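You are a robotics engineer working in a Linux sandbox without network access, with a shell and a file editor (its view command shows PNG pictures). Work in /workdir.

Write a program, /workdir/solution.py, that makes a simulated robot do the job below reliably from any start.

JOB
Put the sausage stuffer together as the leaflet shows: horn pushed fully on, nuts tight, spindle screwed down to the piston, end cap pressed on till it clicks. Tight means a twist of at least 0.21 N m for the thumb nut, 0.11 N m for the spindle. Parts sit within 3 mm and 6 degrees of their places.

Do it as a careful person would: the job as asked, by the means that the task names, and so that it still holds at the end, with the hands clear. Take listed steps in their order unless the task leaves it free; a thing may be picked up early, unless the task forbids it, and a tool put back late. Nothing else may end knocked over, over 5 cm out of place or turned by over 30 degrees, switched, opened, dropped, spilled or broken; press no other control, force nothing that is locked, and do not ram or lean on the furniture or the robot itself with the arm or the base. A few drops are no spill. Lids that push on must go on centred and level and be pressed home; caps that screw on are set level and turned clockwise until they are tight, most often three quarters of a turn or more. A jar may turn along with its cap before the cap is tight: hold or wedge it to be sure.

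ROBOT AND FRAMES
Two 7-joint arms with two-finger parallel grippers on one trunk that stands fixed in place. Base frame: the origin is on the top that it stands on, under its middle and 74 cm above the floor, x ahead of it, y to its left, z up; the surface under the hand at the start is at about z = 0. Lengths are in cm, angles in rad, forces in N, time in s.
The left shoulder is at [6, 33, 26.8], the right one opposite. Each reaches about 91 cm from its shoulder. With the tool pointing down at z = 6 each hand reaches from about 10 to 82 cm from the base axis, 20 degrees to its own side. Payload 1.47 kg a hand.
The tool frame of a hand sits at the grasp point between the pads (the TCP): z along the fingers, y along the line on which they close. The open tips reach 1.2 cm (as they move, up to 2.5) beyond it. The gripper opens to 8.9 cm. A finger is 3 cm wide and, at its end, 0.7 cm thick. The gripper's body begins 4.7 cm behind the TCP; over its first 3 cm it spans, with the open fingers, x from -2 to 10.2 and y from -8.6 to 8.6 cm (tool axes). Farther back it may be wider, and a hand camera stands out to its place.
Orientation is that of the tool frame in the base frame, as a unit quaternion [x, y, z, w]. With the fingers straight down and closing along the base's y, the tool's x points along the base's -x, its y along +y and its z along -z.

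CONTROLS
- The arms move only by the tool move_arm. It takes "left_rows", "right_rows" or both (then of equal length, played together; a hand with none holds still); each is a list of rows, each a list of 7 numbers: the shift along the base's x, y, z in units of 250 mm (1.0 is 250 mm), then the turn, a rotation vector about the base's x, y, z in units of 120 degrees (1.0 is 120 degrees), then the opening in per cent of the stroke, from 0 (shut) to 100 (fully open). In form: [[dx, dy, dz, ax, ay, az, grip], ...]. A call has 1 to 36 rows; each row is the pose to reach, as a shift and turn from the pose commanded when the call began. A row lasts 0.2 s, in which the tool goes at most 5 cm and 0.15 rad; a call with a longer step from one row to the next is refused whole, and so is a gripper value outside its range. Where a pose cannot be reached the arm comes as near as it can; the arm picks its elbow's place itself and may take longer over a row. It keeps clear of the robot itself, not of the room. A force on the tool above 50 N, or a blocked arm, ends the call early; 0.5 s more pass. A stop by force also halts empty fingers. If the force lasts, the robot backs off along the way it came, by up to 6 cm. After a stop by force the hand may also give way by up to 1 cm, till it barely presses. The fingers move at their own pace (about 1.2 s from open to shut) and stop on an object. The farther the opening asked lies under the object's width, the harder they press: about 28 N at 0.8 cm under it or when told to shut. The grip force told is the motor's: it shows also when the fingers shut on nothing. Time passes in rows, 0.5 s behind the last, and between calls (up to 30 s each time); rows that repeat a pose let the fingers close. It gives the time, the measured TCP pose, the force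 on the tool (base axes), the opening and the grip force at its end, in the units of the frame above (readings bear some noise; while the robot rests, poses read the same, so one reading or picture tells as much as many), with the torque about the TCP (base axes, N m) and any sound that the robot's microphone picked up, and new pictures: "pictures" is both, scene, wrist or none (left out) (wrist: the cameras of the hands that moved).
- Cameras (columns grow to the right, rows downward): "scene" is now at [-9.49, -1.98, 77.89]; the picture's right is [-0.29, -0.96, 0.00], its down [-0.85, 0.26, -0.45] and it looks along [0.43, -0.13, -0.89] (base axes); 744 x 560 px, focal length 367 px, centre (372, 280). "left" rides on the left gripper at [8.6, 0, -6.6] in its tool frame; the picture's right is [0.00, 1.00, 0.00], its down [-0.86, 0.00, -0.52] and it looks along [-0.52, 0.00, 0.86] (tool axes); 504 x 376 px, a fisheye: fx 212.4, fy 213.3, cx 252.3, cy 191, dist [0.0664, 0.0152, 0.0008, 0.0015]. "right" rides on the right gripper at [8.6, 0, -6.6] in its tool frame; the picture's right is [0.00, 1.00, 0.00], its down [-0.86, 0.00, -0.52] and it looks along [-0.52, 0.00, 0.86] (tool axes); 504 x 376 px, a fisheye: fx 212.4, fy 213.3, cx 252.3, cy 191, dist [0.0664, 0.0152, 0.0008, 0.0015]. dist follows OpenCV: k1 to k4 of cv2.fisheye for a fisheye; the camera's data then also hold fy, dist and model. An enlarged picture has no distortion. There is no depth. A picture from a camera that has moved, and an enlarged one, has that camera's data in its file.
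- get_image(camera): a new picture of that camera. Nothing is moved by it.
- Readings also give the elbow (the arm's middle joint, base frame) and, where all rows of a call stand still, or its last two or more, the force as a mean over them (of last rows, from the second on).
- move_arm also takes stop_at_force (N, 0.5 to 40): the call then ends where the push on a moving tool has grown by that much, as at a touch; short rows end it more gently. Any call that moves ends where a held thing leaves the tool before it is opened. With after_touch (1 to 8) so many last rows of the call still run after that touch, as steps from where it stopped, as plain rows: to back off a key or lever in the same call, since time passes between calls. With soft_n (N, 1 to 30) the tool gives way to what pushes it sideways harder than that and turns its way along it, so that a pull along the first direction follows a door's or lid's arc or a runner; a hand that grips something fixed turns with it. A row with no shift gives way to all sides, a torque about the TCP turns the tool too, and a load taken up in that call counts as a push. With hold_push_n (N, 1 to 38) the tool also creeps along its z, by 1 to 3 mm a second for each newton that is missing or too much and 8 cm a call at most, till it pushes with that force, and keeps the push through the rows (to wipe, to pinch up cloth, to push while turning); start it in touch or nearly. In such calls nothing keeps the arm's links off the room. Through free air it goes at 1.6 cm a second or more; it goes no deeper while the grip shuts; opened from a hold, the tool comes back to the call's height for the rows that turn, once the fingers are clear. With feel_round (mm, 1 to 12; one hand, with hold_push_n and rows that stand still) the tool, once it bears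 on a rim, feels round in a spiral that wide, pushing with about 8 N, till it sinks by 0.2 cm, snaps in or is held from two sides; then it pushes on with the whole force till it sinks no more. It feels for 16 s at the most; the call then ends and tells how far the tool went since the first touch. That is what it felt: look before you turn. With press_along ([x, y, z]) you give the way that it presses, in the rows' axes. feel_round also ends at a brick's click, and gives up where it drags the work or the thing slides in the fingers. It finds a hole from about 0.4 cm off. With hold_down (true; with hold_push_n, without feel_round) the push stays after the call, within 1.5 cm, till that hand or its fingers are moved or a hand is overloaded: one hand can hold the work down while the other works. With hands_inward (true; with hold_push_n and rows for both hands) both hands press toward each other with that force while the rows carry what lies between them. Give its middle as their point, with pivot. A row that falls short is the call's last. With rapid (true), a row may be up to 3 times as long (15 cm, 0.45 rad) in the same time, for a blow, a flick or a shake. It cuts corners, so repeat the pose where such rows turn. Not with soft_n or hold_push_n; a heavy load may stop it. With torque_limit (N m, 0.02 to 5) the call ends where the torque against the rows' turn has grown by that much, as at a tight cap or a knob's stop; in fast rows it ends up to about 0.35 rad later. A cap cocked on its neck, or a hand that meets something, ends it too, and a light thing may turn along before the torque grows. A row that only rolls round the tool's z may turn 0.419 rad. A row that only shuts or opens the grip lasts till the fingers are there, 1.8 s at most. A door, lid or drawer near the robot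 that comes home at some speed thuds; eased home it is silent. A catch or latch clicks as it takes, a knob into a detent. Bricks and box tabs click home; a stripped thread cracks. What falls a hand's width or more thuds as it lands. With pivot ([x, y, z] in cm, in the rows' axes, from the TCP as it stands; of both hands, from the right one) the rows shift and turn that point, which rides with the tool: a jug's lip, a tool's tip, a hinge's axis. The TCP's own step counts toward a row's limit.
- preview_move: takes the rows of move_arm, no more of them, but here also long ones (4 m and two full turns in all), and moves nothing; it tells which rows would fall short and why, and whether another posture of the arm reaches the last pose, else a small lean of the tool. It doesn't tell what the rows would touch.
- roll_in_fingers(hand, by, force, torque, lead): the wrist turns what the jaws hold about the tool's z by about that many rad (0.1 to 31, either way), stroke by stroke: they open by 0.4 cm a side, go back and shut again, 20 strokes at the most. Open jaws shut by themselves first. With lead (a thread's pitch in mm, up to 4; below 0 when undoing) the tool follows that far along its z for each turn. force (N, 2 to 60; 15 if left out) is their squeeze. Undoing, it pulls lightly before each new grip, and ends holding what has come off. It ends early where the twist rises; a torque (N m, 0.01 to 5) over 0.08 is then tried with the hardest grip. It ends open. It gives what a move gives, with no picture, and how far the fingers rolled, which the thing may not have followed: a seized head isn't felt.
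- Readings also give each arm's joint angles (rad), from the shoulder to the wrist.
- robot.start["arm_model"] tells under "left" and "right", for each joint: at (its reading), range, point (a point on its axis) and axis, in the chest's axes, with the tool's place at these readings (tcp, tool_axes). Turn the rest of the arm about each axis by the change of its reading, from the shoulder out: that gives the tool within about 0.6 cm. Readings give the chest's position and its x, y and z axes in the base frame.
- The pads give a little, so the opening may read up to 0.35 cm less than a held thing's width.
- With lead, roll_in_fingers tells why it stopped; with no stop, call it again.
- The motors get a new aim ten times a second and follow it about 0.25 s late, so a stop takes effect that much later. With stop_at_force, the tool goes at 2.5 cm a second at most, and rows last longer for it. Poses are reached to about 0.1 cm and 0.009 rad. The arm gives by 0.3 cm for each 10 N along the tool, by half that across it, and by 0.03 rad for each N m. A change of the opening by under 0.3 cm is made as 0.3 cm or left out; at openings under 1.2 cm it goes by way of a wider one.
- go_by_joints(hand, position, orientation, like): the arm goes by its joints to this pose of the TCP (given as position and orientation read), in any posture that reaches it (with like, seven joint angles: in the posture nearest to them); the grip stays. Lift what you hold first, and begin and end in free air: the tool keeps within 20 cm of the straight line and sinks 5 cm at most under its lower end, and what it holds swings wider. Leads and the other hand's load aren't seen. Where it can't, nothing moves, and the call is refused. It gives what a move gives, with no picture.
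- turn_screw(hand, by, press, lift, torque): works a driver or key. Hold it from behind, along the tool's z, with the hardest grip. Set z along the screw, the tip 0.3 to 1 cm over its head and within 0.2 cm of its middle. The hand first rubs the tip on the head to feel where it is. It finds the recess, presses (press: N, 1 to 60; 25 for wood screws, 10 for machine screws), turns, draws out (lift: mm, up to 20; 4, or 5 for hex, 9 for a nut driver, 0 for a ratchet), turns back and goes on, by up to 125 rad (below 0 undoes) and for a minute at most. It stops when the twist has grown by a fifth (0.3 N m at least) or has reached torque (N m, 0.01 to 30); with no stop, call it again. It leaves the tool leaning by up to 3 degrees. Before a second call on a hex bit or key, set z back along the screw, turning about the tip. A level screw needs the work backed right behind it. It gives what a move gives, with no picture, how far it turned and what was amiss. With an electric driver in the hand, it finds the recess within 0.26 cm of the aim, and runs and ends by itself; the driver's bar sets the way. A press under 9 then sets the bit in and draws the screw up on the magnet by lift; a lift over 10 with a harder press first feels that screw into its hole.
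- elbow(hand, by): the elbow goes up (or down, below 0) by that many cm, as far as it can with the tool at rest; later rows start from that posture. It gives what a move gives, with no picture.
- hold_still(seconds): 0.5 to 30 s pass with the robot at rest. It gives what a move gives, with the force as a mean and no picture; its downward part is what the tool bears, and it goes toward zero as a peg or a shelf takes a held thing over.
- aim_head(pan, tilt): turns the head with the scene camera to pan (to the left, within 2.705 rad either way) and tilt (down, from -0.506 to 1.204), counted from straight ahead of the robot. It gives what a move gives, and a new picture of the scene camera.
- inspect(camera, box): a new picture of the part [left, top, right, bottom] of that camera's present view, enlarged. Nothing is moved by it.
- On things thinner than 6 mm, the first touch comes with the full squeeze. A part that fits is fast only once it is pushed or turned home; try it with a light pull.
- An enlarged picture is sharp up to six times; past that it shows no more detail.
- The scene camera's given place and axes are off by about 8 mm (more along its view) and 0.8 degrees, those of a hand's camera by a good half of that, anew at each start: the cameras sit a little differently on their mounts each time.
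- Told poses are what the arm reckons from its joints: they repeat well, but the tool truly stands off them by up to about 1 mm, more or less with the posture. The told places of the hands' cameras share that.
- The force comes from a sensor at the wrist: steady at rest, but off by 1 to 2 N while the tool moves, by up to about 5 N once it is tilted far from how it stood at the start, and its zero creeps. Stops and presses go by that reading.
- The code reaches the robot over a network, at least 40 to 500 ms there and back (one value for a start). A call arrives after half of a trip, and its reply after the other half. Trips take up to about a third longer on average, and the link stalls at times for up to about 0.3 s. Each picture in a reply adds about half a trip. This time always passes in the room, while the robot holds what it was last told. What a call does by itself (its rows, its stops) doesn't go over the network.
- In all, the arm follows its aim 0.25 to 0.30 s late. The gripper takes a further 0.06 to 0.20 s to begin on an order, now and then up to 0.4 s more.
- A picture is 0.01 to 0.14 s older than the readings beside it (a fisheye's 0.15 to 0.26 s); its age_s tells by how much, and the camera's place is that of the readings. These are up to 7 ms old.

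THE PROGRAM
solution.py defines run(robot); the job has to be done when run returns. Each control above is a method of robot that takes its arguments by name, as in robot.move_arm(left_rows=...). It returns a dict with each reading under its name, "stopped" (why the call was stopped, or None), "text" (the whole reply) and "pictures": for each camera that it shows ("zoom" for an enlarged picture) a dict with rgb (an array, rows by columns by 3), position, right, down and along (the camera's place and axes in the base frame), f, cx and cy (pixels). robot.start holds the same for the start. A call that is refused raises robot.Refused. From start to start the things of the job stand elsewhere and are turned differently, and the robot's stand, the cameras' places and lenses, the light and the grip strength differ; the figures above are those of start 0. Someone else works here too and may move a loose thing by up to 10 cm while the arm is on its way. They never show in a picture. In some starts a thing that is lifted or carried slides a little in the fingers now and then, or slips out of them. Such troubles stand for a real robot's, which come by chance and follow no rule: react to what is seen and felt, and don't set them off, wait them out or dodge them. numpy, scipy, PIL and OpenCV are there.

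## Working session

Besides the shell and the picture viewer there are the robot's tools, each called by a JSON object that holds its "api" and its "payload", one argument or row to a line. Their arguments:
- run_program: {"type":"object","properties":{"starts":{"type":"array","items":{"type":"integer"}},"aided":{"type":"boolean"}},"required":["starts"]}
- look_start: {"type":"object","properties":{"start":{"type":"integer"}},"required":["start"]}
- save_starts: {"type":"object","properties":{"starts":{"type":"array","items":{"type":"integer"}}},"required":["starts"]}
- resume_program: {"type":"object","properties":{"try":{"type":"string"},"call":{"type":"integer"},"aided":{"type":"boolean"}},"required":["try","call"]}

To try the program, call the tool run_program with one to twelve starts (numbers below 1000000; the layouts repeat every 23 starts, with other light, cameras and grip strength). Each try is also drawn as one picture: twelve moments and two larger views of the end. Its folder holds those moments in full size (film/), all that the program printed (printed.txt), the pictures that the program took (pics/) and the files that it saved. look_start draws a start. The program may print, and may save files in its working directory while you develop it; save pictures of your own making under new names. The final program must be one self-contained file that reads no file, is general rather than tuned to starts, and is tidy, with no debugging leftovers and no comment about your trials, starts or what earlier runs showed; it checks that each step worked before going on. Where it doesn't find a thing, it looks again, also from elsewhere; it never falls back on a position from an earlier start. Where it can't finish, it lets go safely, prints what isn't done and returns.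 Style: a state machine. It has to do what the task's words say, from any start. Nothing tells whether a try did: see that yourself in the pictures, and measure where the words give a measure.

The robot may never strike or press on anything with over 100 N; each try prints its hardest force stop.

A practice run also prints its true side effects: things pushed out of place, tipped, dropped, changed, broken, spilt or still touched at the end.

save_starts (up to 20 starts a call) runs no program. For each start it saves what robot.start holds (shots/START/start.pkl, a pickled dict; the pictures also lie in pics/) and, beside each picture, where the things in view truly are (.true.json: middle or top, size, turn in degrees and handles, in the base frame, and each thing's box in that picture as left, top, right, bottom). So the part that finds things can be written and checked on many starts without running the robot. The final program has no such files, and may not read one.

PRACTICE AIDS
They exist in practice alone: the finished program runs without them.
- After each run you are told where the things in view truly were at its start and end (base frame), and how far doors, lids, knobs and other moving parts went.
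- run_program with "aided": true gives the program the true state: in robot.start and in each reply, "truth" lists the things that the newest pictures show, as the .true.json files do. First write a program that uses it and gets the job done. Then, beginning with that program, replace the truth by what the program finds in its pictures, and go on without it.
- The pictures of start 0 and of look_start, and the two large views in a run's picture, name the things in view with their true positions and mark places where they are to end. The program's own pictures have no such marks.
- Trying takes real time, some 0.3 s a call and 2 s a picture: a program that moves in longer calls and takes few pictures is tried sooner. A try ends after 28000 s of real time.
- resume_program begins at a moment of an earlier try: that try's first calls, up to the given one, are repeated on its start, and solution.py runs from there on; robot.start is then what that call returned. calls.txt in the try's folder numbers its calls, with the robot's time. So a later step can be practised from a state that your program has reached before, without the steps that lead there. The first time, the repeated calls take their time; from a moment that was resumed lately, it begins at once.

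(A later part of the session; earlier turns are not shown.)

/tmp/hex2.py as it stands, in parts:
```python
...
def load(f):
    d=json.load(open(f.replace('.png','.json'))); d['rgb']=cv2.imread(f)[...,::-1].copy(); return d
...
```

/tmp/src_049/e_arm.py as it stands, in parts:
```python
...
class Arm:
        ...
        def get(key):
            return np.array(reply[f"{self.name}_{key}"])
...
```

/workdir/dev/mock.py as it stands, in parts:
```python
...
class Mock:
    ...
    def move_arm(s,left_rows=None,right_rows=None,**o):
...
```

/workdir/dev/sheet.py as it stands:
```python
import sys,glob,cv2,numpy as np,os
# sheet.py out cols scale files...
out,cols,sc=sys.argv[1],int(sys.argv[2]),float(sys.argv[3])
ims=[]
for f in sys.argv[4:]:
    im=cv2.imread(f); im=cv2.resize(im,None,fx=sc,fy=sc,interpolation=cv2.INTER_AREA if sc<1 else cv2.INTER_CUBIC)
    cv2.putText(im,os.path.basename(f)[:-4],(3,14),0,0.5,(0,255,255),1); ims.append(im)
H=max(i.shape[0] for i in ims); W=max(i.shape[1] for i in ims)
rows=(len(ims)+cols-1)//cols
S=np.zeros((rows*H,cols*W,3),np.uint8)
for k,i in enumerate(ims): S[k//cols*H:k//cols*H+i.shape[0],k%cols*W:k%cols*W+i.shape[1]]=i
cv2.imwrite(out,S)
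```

```bash
cd /workdir; sed -n '560,780p' runs/049_start186/calls.txt | awk '{printf "%s %s %s | ", $1,$2,$4} NR%6==0{print ""}'; python - <<'E'
import json,glob,os,numpy as np
fs=sorted(glob.glob('runs/049_start186/pics/*_zoom.json'),key=lambda s:int(os.path.basename(s).split('_')[0]))
for f in fs[-110:-50]:
    d=json.load(open(f)); r=d['right']; print(os.path.basename(f)[:4], d['position'], round(np.degrees(np.arctan2(-r[0],r[1])),1), d['f'])
E
```

```text
560 1244.3 move_arm | 561 1244.4 inspect | 562 1246.3 move_arm | 563 1249.1 go_by_joints | 564 1250.7 go_by_joints | 565 1251.8 hold_still | 
566 1251.9 inspect | 567 1257.1 move_arm | 568 1257.2 inspect | 569 1258.8 move_arm | 570 1259.6 move_arm | 571 1261.2 move_arm | 
572 1263.7 move_arm | 573 1265.1 go_by_joints | 574 1266.5 go_by_joints | 575 1269.0 go_by_joints | 576 1270.9 go_by_joints | 577 1272.6 go_by_joints | 
578 1274.3 go_by_joints | 579 1275.3 hold_still | 580 1275.4 inspect | 581 1280.7 move_arm | 582 1280.8 inspect | 583 1283.1 move_arm | 
584 1284.5 move_arm | 585 1285.2 move_arm | 586 1289.3 move_arm | 587 1290.2 go_by_joints | 588 1293.0 move_arm | 589 1294.0 go_by_joints | 
590 1295.0 hold_still | 591 1295.1 inspect | 592 1296.5 move_arm | 593 1297.5 move_arm | 594 1298.7 move_arm | 595 1299.8 move_arm | 
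596 1300.9 move_arm | 597 1302.0 go_by_joints | 598 1303.5 go_by_joints | 599 1304.6 go_by_joints | 600 1305.6 hold_still | 601 1305.7 inspect | 
602 1306.6 move_arm | 603 1308.3 move_arm | 604 1310.6 move_arm | 605 1311.6 go_by_joints | 606 1313.1 hold_still | 607 1313.1 inspect | 
608 1315.8 go_by_joints | 609 1317.2 go_by_joints | 610 1319.0 go_by_joints | 611 1321.3 go_by_joints | 612 1322.4 aim_head | 613 1322.5 inspect | 
614 1322.6 inspect | 615 1322.7 inspect | 616 1322.8 inspect | 617 1322.9 inspect | 618 1323.0 inspect | 619 1327.3 move_arm | 
620 1329.2 go_by_joints | 621 1330.5 go_by_joints | 622 1331.8 go_by_joints | 623 1332.9 hold_still | 624 1332.9 inspect | 625 1339.2 move_arm | 
626 1340.6 move_arm | 627 1341.7 go_by_joints | 628 1342.8 hold_still | 629 1342.9 inspect | 630 1345.4 go_by_joints | 631 1347.4 go_by_joints | 
632 1348.5 aim_head | 633 1348.6 inspect | 634 1348.8 inspect | 635 1348.9 inspect | 636 1349.0 inspect | 637 1349.1 inspect | 
638 1349.2 inspect | 639 1354.0 move_arm | 640 1355.6 go_by_joints | 641 1357.0 go_by_joints | 642 1358.4 go_by_joints | 643 1360.0 go_by_joints | 
644 1361.0 hold_still | 645 1361.1 inspect | 646 1361.3 inspect | 647 1363.0 move_arm | 648 1364.1 move_arm | 649 1366.2 move_arm | 
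650 1367.2 go_by_joints | 651 1368.5 go_by_joints | 652 1369.8 go_by_joints | 653 1370.8 hold_still | 654 1370.9 inspect | 655 1372.7 go_by_joints | 
656 1373.8 aim_head | 657 1373.9 inspect | 658 1374.0 inspect | 659 1374.1 inspect | 660 1374.2 inspect | 661 1374.4 inspect | 
662 1374.5 inspect | 663 1377.7 move_arm | 664 1379.1 go_by_joints | 665 1380.5 go_by_joints | 666 1381.5 hold_still | 667 1381.6 inspect | 
668 1385.2 move_arm | 669 1387.1 go_by_joints | 670 1389.8 go_by_joints | 671 1391.1 go_by_joints | 672 1393.4 go_by_joints | 673 1394.5 hold_still | 
674 1394.5 inspect | 675 1395.0 inspect | 676 1395.8 move_arm | 677 1397.0 move_arm | 678 1399.3 move_arm | 679 1402.2 go_by_joints | 
680 1404.8 go_by_joints | 681 1406.6 go_by_joints | 682 1407.7 hold_still | 683 1407.7 inspect | 684 1408.2 inspect | 685 1410.7 move_arm | 
686 1411.9 move_arm | 687 1414.0 move_arm | 688 1415.5 go_by_joints | 689 1416.6 hold_still | 690 1416.7 inspect | 691 1421.2 move_arm | 
692 1422.8 go_by_joints | 693 1424.6 go_by_joints | 694 1426.7 go_by_joints | 695 1428.8 go_by_joints | 696 1429.8 hold_still | 697 1429.9 inspect | 
698 1430.4 inspect | 699 1432.1 move_arm | 700 1433.3 move_arm | 701 1435.4 move_arm | 702 1436.8 go_by_joints | 703 1437.8 hold_still | 
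704 1437.9 inspect | 705 1443.5 move_arm | 706 1444.7 move_arm | 707 1446.8 move_arm | 708 1448.5 go_by_joints | 709 1449.6 hold_still | 
710 1449.6 inspect | 711 1455.3 move_arm | 712 1456.5 move_arm | 713 1458.5 move_arm | 714 1459.7 go_by_joints | 715 1460.7 hold_still | 
716 1460.8 inspect | 717 1465.9 move_arm | 718 1467.0 move_arm | 719 1469.1 move_arm | 720 1470.5 go_by_joints | 721 1471.6 hold_still | 
722 1471.6 inspect | 723 1474.8 go_by_joints | 724 1475.9 aim_head | 725 1476.0 inspect | 726 1476.2 inspect | 727 1476.3 inspect | 
728 1476.4 inspect | 729 1476.5 inspect | 730 1476.6 inspect | 731 1483.5 move_arm | 732 1485.6 move_arm | 733 1487.2 go_by_joints | 
734 1488.7 go_by_joints | 735 1489.7 hold_still | 736 1489.8 inspect | 737 1494.5 move_arm | 738 1497.0 go_by_joints | 739 1499.3 go_by_joints | 
740 1500.5 go_by_joints | 741 1501.5 hold_still | 742 1501.6 inspect | 743 1502.1 inspect | 744 1503.8 move_arm | 745 1505.0 move_arm | 
746 1506.4 move_arm | 747 1508.3 go_by_joints | 748 1510.0 go_by_joints | 749 1511.9 go_by_joints | 750 1513.0 go_by_joints | 751 1514.4 go_by_joints | 
752 1515.7 go_by_joints | 753 1516.8 hold_still | 754 1516.8 inspect | 755 1520.3 go_by_joints | 756 1522.6 go_by_joints | 757 1523.9 go_by_joints | 
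758 1525.0 aim_head | 759 1525.1 inspect | 760 1525.2 inspect | 761 1525.3 inspect | 762 1525.4 inspect | 763 1525.5 inspect | 
764 1525.7 inspect | 765 1531.4 move_arm | 766 1533.4 move_arm | 767 1535.1 go_by_joints | 768 1536.2 hold_still | 769 1536.2 inspect | 
770 1541.1 move_arm | 771 1542.4 move_arm | 772 1543.3 go_by_joints | 773 1544.4 hold_still | 774 1544.5 inspect | 775 1549.0 move_arm | 
776 1550.3 move_arm | 777 1551.2 go_by_joints | 778 1552.3 hold_still | 779 1552.4 inspect | 780 1556.8 move_arm | 360_ [46.44, -7.78, 22.4] -100.0 587.2
362_ [46.32, -8.13, 12.98] -99.5 494.8
373_ [37.54, 22.04, 28.49] -93.1 430.2
374_ [37.54, 22.04, 28.48] -93.1 566.0
380_ [43.61, 21.66, 22.34] -93.0 432.6
383_ [43.62, 21.64, 27.34] -93.0 516.9
389_ [24.05, -8.57, 22.49] -134.9 1673.1
391_ [23.89, -8.71, 13.12] -134.9 1676.3
403_ [45.44, 15.65, 29.23] -108.0 1449.7
404_ [45.44, 15.65, 29.23] -108.0 793.6
410_ [45.49, 15.46, 24.46] -108.6 1429.3
416_ [34.13, 8.7, 23.89] -9.1 1413.7
421_ [34.09, 8.65, 23.74] -9.0 1409.4
425_ [45.41, -0.94, 23.55] 107.8 1407.2
428_ [45.37, -0.89, 28.6] 107.8 1864.8
437_ [37.0, -25.97, 22.09] -90.1 1456.7
439_ [37.14, -26.3, 12.61] -90.1 1594.2
453_ [36.54, 23.56, 28.87] -33.4 1485.1
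454_ [36.54, 23.56, 28.87] -33.4 913.7
460_ [36.22, 23.5, 23.92] -32.8 1527.5
466_ [38.72, 11.79, 23.54] 56.6 1429.3
473_ [40.0, 11.17, 23.19] 66.1 1429.3
477_ [51.71, 19.81, 23.13] -174.0 1431.5
480_ [51.68, 19.83, 28.14] -174.0 1864.8
486_ [35.98, 26.99, 29.28] -179.8 1409.4
488_ [36.0, 27.08, 19.75] -179.8 1075.4
497_ [51.54, 12.65, 32.76] 176.0 660.8
498_ [51.54, 12.65, 32.76] 176.0 662.2
503_ [51.6, 12.5, 28.74] 176.4 709.1
510_ [39.7, 5.37, 28.31] 66.1 605.9
515_ [41.2, 4.96, 27.94] 76.6 619.9
521_ [40.79, 21.26, 27.51] -73.9 626.3
524_ [40.77, 21.26, 32.55] -73.8 1094.7
525_ [40.78, 21.26, 32.54] -73.9 1880.1
536_ [53.14, 36.32, 22.45] 150.0 1640.1
538_ [53.14, 36.3, 12.98] 150.0 1827.4
548_ [47.37, 5.42, 36.56] 118.8 1673.1
549_ [47.37, 5.42, 36.56] 118.8 1831.1
554_ [47.4, 5.38, 30.28] 118.8 1701.3
557_ [47.37, 5.36, 35.25] 118.8 1880.1
563_ [13.58, 58.55, 19.47] -58.3 825.9
565_ [12.78, 59.63, 9.72] -57.9 981.6
583_ [33.9, 7.94, 19.43] -89.9 871.0
592_ [33.93, 6.08, 22.5] -90.1 860.2
594_ [33.95, 6.12, 12.86] -89.6 754.2
603_ [46.98, 21.6, 37.29] -91.7 796.4
604_ [46.98, 21.6, 37.29] -91.7 1760.4
612_ [43.31, 21.77, 31.12] -91.1 796.4
615_ [43.31, 21.82, 35.86] -91.1 808.4
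620_ [23.95, 22.13, 16.37] 150.1 1173.6
622_ [25.58, 21.07, 6.19] 150.1 1880.1
634_ [23.46, 22.27, 16.04] 150.1 1225.6
636_ [25.4, 21.11, 5.94] 150.1 1880.1
645_ [46.31, -8.48, 14.3] 149.5 1880.1
656_ [45.41, -2.85, 19.19] -179.8 1392.2
662_ [38.39, -6.29, 20.03] -178.2 186.9
668_ [-10.03, 0.0, 77.24] -180.0 896.8
669_ [-10.03, 0.0, 77.24] -180.0 896.8
670_ [-10.03, 0.0, 77.24] -180.0 896.8
671_ [-10.03, 0.0, 77.24] -180.0 896.8
```

View /workdir/runs/049_start186/film.png

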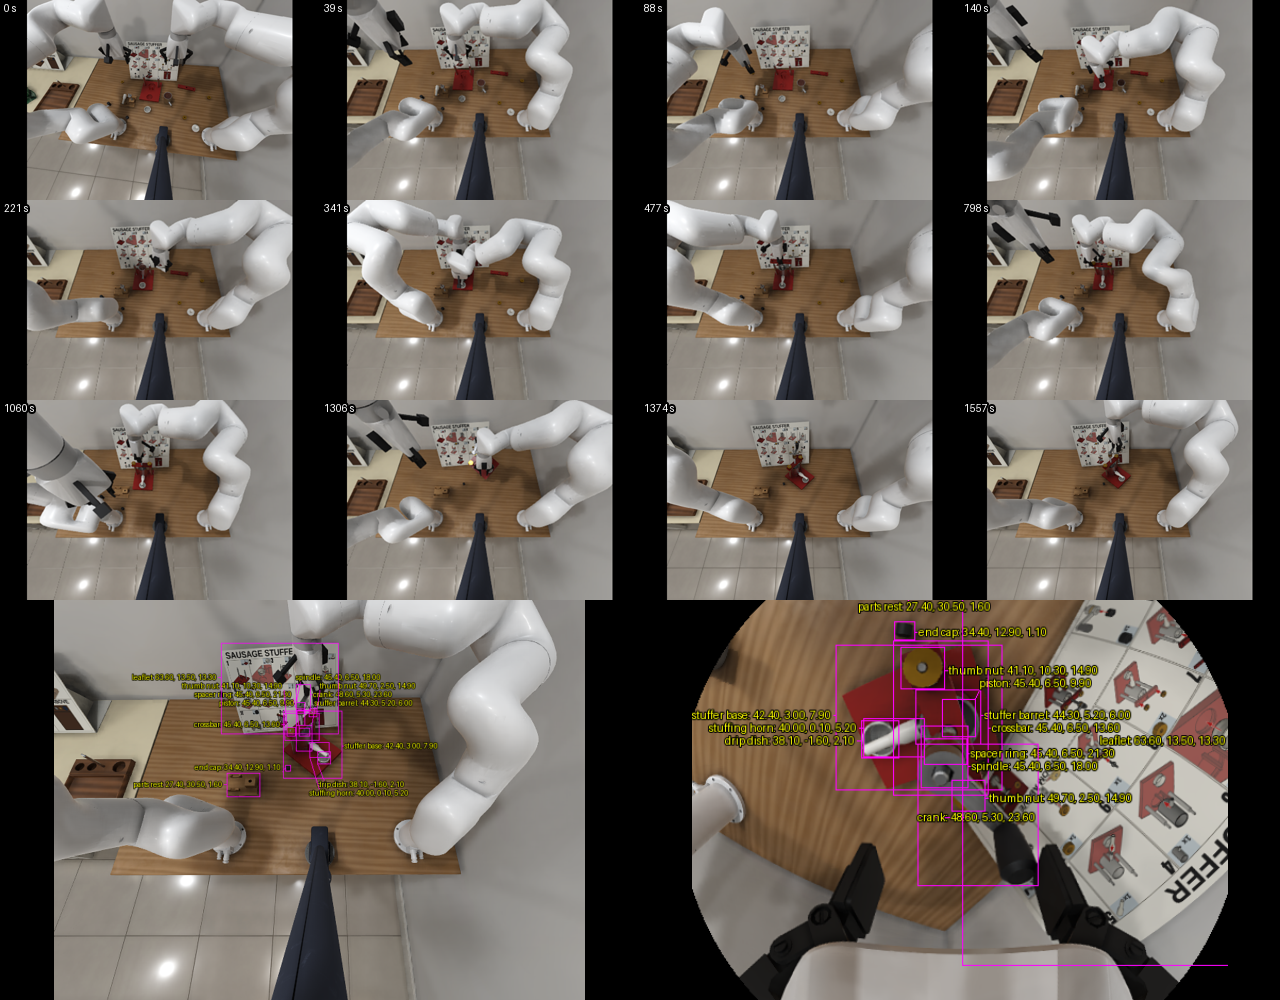

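View /workdir/runs/049_start187/film.png

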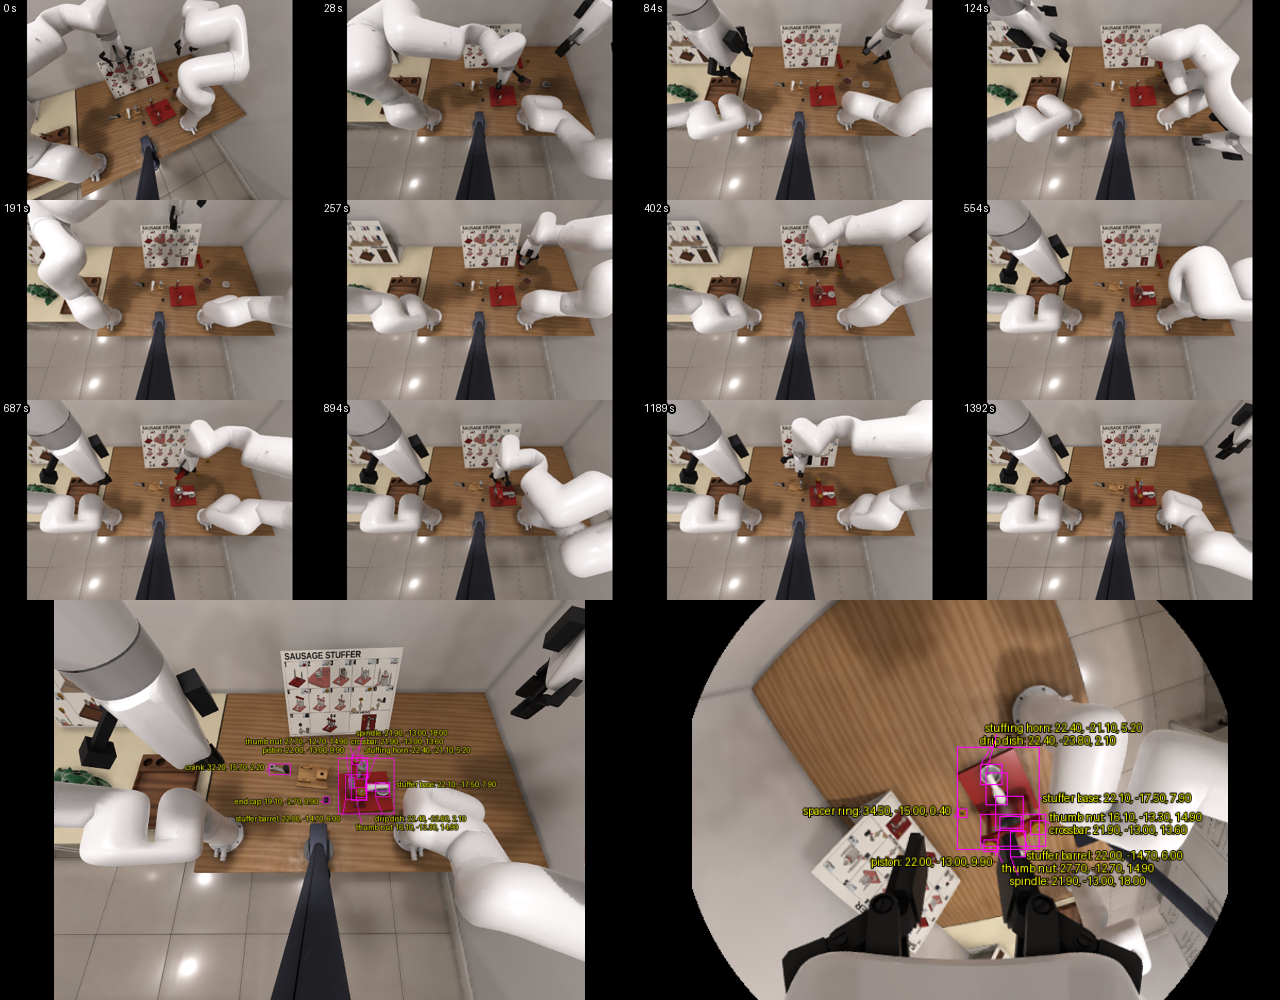

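```bash
cd /workdir && ls runs/049_start186/film; python dev/sheet.py pics/s.png 4 0.6 $(for n in 620 622 634 636 645 656 662; do echo runs/049_start186/pics/${n}_zoom.png; done) runs/049_start186/film/09*; cat runs/049_start186/pics/{620,622,634,636,645,656,662}_zoom.json
```

```text
00_0s.png
01_39s.png
02_88s.png
03_140s.png
04_221s.png
05_341s.png
06_477s.png
07_798s.png
08_1060s.png
09_1306s.png
10_1374s.png
11_1557s.png
{"position": [23.95, 22.13, 16.37], "right": [-0.4992, -0.8665, 0.002], "down": [-0.3181, 0.1853, 0.9298], "along": [-0.806, 0.4635, -0.3681], "f": 1173.6, "cx": 247.3, "cy": 1016.9, "age_s": 0.178}{"position": [25.58, 21.07, 6.19], "right": [-0.4989, -0.8667, 0.0024], "down": [-0.318, 0.1856, 0.9298], "along": [-0.8062, 0.4631, -0.3682], "f": 1880.1, "cx": 249.7, "cy": 327.7, "age_s": 0.173}{"position": [23.46, 22.27, 16.04], "right": [-0.4983, -0.867, -0.0026], "down": [-0.3197, 0.1808, 0.9301], "along": [-0.806, 0.4642, -0.3673], "f": 1225.6, "cx": 247.1, "cy": 1000.4, "age_s": 0.176}{"position": [25.4, 21.11, 5.94], "right": [-0.4985, -0.8669, 0.0047], "down": [-0.3192, 0.1886, 0.9287], "along": [-0.806, 0.4615, -0.3707], "f": 1880.1, "cx": 263.3, "cy": 265.3, "age_s": 0.167}{"position": [46.31, -8.48, 14.3], "right": [-0.5082, -0.8611, 0.0129], "down": [-0.2112, 0.1391, 0.9675], "along": [-0.835, 0.4889, -0.2526], "f": 1880.1, "cx": 263.3, "cy": -17.8, "age_s": 0.185}{"position": [45.41, -2.85, 19.19], "right": [0.0034, -0.9997, 0.0245], "down": [-0.7873, 0.0125, 0.6165], "along": [-0.6166, -0.0214, -0.787], "f": 1392.2, "cx": 313.8, "cy": 590.8, "age_s": 0.178}{"position": [38.39, -6.29, 20.03], "right": [0.0312, -0.9859, 0.1645], "down": [-0.627, 0.1089, 0.7714], "along": [-0.7784, -0.1273, -0.6147], "f": 186.9, "cx": 400.6, "cy": 400.6, "age_s":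 0.183}
```

View /workdir/pics/s.png

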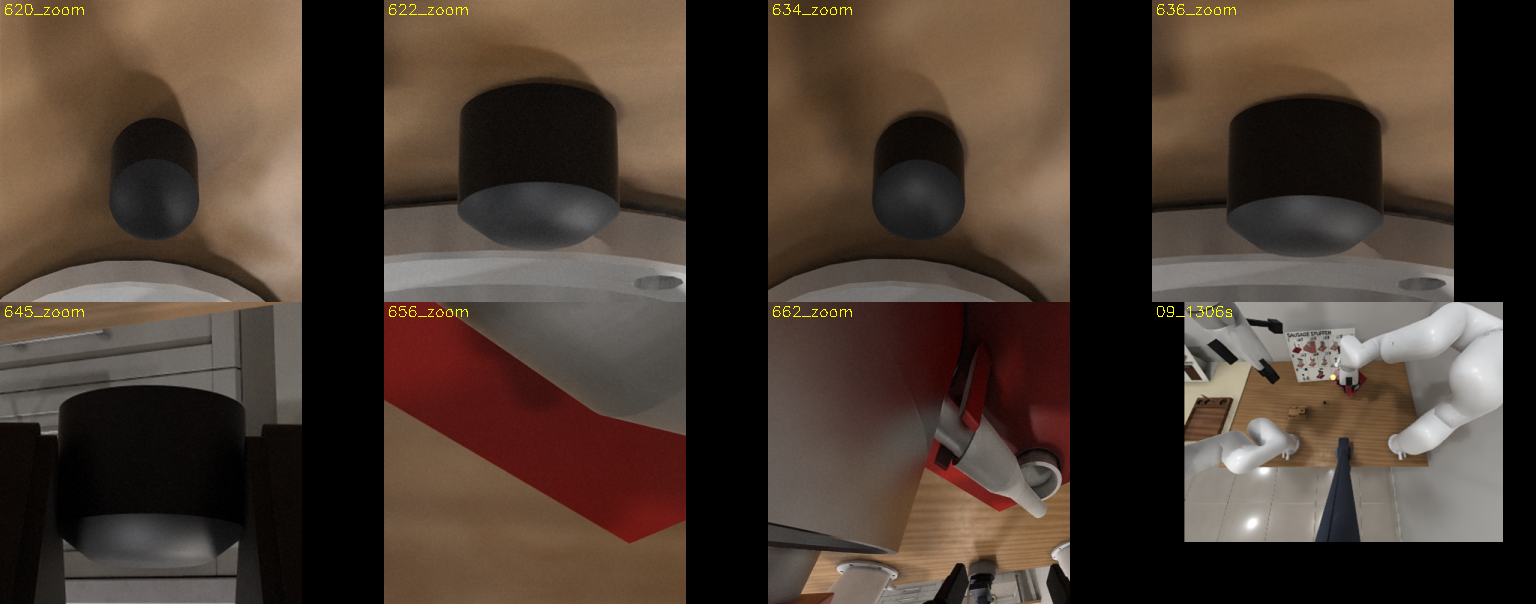

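```bash
cd /workdir && cat > solution.py <<'E'
import numpy as np
def short(r, *keys):
    print({k: r.get(k) for k in ("time", "stopped", "right_position", "right_orientation", "right_joint angles", "right_opening", "right_ft_force") + keys})
def run(robot):
    print(robot.start["text"])
    for name, way in (("up", (0, 0, 1)), ("up+away", (0.6, -0.35, 0.7)), ("up+bit", (0.2, -0.12, 1)), ("away", (0.85, -0.5, 0.05))):
        rows = [[*(np.array(way) * 2 * k / 25), 0, 0, 0, 0] for k in range(1, 8)]
        print(name, robot.preview_move(right_rows=rows)["text"][:600])
    r = robot.move_arm(right_rows=[[0, 0, 2 * k / 25, 0, 0, 0, 0] for k in range(1, 8)])
    print(r["text"])
E
```

```text
(no output)
```

{"api": "resume_program", "payload": {
  "try": "049_start186",
  "call": 585
}}

```text
start 186: the program ran to its end; ended at 1286 s after 5 calls; force stops 0; side effects: st cap is still touched; picture: runs/050_start186/film.png
truly, at the start (base frame, cm): stuffer base middle [38.4, 13.3, 7.9], turned -93.0 degrees; drip dish middle [21.0, 13.6, 1.1], turned 40.0 degrees; stuffer barrel middle [28.8, -1.9, 5.0], turned -57.0 degrees; stuffing horn middle [27.5, 33.5, 2.7], turned -90.0 degrees; piston middle [10.7, -22.6, 2.1], turned -131.0 degrees; crossbar middle [44.9, -16.6, 0.6], turned 80.0 degrees; spacer ring middle [45.5, 40.6, 0.4], turned 10.0 degrees; crank middle [20.6, 47.0, 2.2], turned -58.0 degrees; thumb nut middle [17.7, -14.9, 0.7], turned -65.0 degrees; thumb nut middle [36.9, -34.7, 0.7], turned 163.0 degrees; spindle middle [27.4, 27.0, 6.6], turned -90.0 degrees; end cap middle [13.5, 27.8, 0.9], turned -163.0 degrees; parts rest middle [27.4, 30.5, 1.6], turned -90.0 degrees; leaflet middle [60.5, 13.3, 13.3],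 turned -88.0 degrees
truly, at the end (base frame, cm): stuffer base middle [38.5, 13.3, 7.9], turned -93.0 degrees; drip dish middle [32.2, 13.7, 2.1], turned 37.0 degrees; stuffer barrel middle [41.2, 13.2, 6.0], turned -92.0 degrees; stuffing horn middle [34.8, 13.4, 5.2], turned -92.0 degrees; piston middle [43.0, 13.0, 9.9], turned -73.0 degrees; crossbar middle [43.0, 13.1, 13.6], turned 87.0 degrees; spacer ring middle [43.1, 13.0, 21.3], turned -19.0 degrees; crank middle [43.0, 9.8, 23.6], turned -91.0 degrees; thumb nut middle [42.7, 7.3, 14.9], turned -54.0 degrees; thumb nut middle [43.3, 18.9, 14.9], turned -157.0 degrees; spindle middle [43.0, 13.1, 18.0], turned -91.0 degrees; end cap middle [13.5, 27.9, 0.9], turned -162.0 degrees; parts rest middle [27.4, 30.5, 1.6], turned -90.0 degrees
time: 1285.2
left_position: [18.17, 22.76, 47.21]
left_orientation: [0.941, -0.337, 0.019, 0.007]
left_ft_force: [0.3, -0.2, 0.2]
left_moment: [0.03, 0.01, 0.0]
left_opening: 3.67
left_grip_force: 0.1
left_joint angles: [0.7, -0.899, 0.0, 2.0, 0.0, 2.002, 0.012]
left_elbow: [-9.1, 45.68, 49.1]
right_position: [14.43, 27.39, 3.17]
right_orientation: [0.916, -0.247, -0.306, -0.085]
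right_ft_force: [-1.1, 0.7, 0.3]
right_moment: [-0.07, -0.15, -0.02]
right_opening: 2.19
right_grip_force: 27.8
right_joint angles: [1.18, 0.691, 0.103, 1.751, 0.885, 0.761, 1.105]
right_elbow: [14.11, -11.8, 46.0]
right hand out of reach, approached as far as the arm can: row 1 (row 1: the arm would meet the robot's body; short by 1.9 cm and 0.0 rad)
right joints allow a turn about the tool's z of: [0.175, 0.0]
chest position: [0.0, -0.0, 26.78]
chest axes: [[1.0, 0.0, 0.0], [0.0, 1.0, 0.0], [0.0, 0.0, 1.0]]
head pan, tilt: [0.0, 1.201]
up right hand would fall short: row 1, 2, 3, 4, 5, 6, 7 (row 1: the arm would meet the robot's body; short by 2.0 cm and 0.0 rad; another posture of the arm reaches the last pose)
up+away every row is in reach
up+bit right hand would fall short: row 1, 2, 3, 4, 5, 6, 7 (row 1: the arm would meet the robot's body; short by 1.9 cm and 0.0 rad; another posture of the arm reaches the last pose)
away every row is in reach
time: 1286.3
left_position: [18.17, 22.76, 47.21]
left_orientation: [0.941, -0.337, 0.019, 0.007]
left_ft_force: [0.2, -0.2, 0.2]
left_moment: [0.03, 0.0, 0.0]
left_opening: 3.67
left_grip_force: 0.0
left_joint angles: [0.7, -0.899, 0.0, 2.0, 0.0, 2.002, 0.012]
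left_elbow: [-9.1, 45.68, 49.1]
right_position: [14.43, 27.39, 3.17]
right_orientation: [0.916, -0.247, -0.306, -0.085]
right_ft_force: [-1.2, 0.5, 0.5]
right_moment: [-0.06, -0.16, -0.03]
right_opening: 2.19
right_grip_force: 28.2
right_joint angles: [1.18, 0.691, 0.103, 1.751, 0.885, 0.761, 1.105]
right_elbow: [14.11, -11.8, 46.0]
right hand out of reach, approached as far as the arm can: row 1 (row 1: the arm would meet the robot's body; short by 2.0 cm and 0.0 rad)
right joints allow a turn about the tool's z of: [0.175, 0.0]
chest position: [0.0, -0.0, 26.78]
chest axes: [[1.0, 0.0, 0.0], [0.0, 1.0, 0.0], [0.0, 0.0, 1.0]]
head pan, tilt: [0.0, 1.201]
```

```bash
cd /workdir && cp solution.py /tmp/probe2.py; cp old/final_049.py solution.py; cat $(ls -d runs/*_start186 | tail -1)/printed.txt | cut -c1-700
```

```text
time: 1285.2
left_position: [18.17, 22.76, 47.21]
left_orientation: [0.941, -0.337, 0.019, 0.007]
left_ft_force: [0.3, -0.2, 0.2]
left_moment: [0.03, 0.01, 0.0]
left_opening: 3.67
left_grip_force: 0.1
left_joint angles: [0.7, -0.899, 0.0, 2.0, 0.0, 2.002, 0.012]
left_elbow: [-9.1, 45.68, 49.1]
right_position: [14.43, 27.39, 3.17]
right_orientation: [0.916, -0.247, -0.306, -0.085]
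right_ft_force: [-1.1, 0.7, 0.3]
right_moment: [-0.07, -0.15, -0.02]
right_opening: 2.19
right_grip_force: 27.8
right_joint angles: [1.18, 0.691, 0.103, 1.751, 0.885, 0.761, 1.105]
right_elbow: [14.11, -11.8, 46.0]
right hand out of reach, approached as far as the arm can: row 1 (row 1: the arm would meet the robot's body; short by 1.9 cm and 0.0 rad)
right joints allow a turn about the tool's z of: [0.175, 0.0]
chest position: [0.0, -0.0, 26.78]
chest axes: [[1.0, 0.0, 0.0], [0.0, 1.0, 0.0], [0.0, 0.0, 1.0]]
head pan, tilt: [0.0, 1.201]
up right hand would fall short: row 1, 2, 3, 4, 5, 6, 7 (row 1: the arm would meet the robot's body; short by 2.0 cm and 0.0 rad; another posture of the arm reaches the last pose)
up+away every row is in reach
up+bit right hand would fall short: row 1, 2, 3, 4, 5, 6, 7 (row 1: the arm would meet the robot's body; short by 1.9 cm and 0.0 rad; another posture of the arm reaches the last pose)
away every row is in reach
time: 1286.3
left_position: [18.17, 22.76, 47.21]
left_orientation: [0.941, -0.337, 0.019, 0.007]
left_ft_force: [0.2, -0.2, 0.2]
left_moment: [0.03, 0.0, 0.0]
left_opening: 3.67
left_grip_force: 0.0
left_joint angles: [0.7, -0.899, 0.0, 2.0, 0.0, 2.002, 0.012]
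left_elbow: [-9.1, 45.68, 49.1]
right_position: [14.43, 27.39, 3.17]
right_orientation: [0.916, -0.247, -0.306, -0.085]
right_ft_force: [-1.2, 0.5, 0.5]
right_moment: [-0.06, -0.16, -0.03]
right_opening: 2.19
right_grip_force: 28.2
right_joint angles: [1.18, 0.691, 0.103, 1.751, 0.885, 0.761, 1.105]
right_elbow: [14.11, -11.8, 46.0]
right hand out of reach, approached as far as the arm can: row 1 (row 1: the arm would meet the robot's body; short by 2.0 cm and 0.0 rad)
right joints allow a turn about the tool's z of: [0.175, 0.0]
chest position: [0.0, -0.0, 26.78]
chest axes: [[1.0, 0.0, 0.0], [0.0, 1.0, 0.0], [0.0, 0.0, 1.0]]
head pan, tilt: [0.0, 1.201]
```

```bash
cd /workdir; ls; wc -l src/*.py; ls runs | tail -20
```

```text
dev
old
pics
runs
shots
solution.py
src
start0
tab.py
tab.txt
   131 src/a_geometry.py
   419 src/b_pictures.py
   277 src/c_parts.py
   130 src/d_kinematics.py
   322 src/e_arm.py
   254 src/f_scene.py
   752 src/g_job.py
  2285 total
044_start181
044_start182
044_start183
045_start179
046_start179
047_start179
048_start179
049_start184
049_start185
049_start186
049_start187
049_start188
049_start189
049_start190
049_start191
049_start192
049_start193
049_start194
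049_start195
050_start186
```

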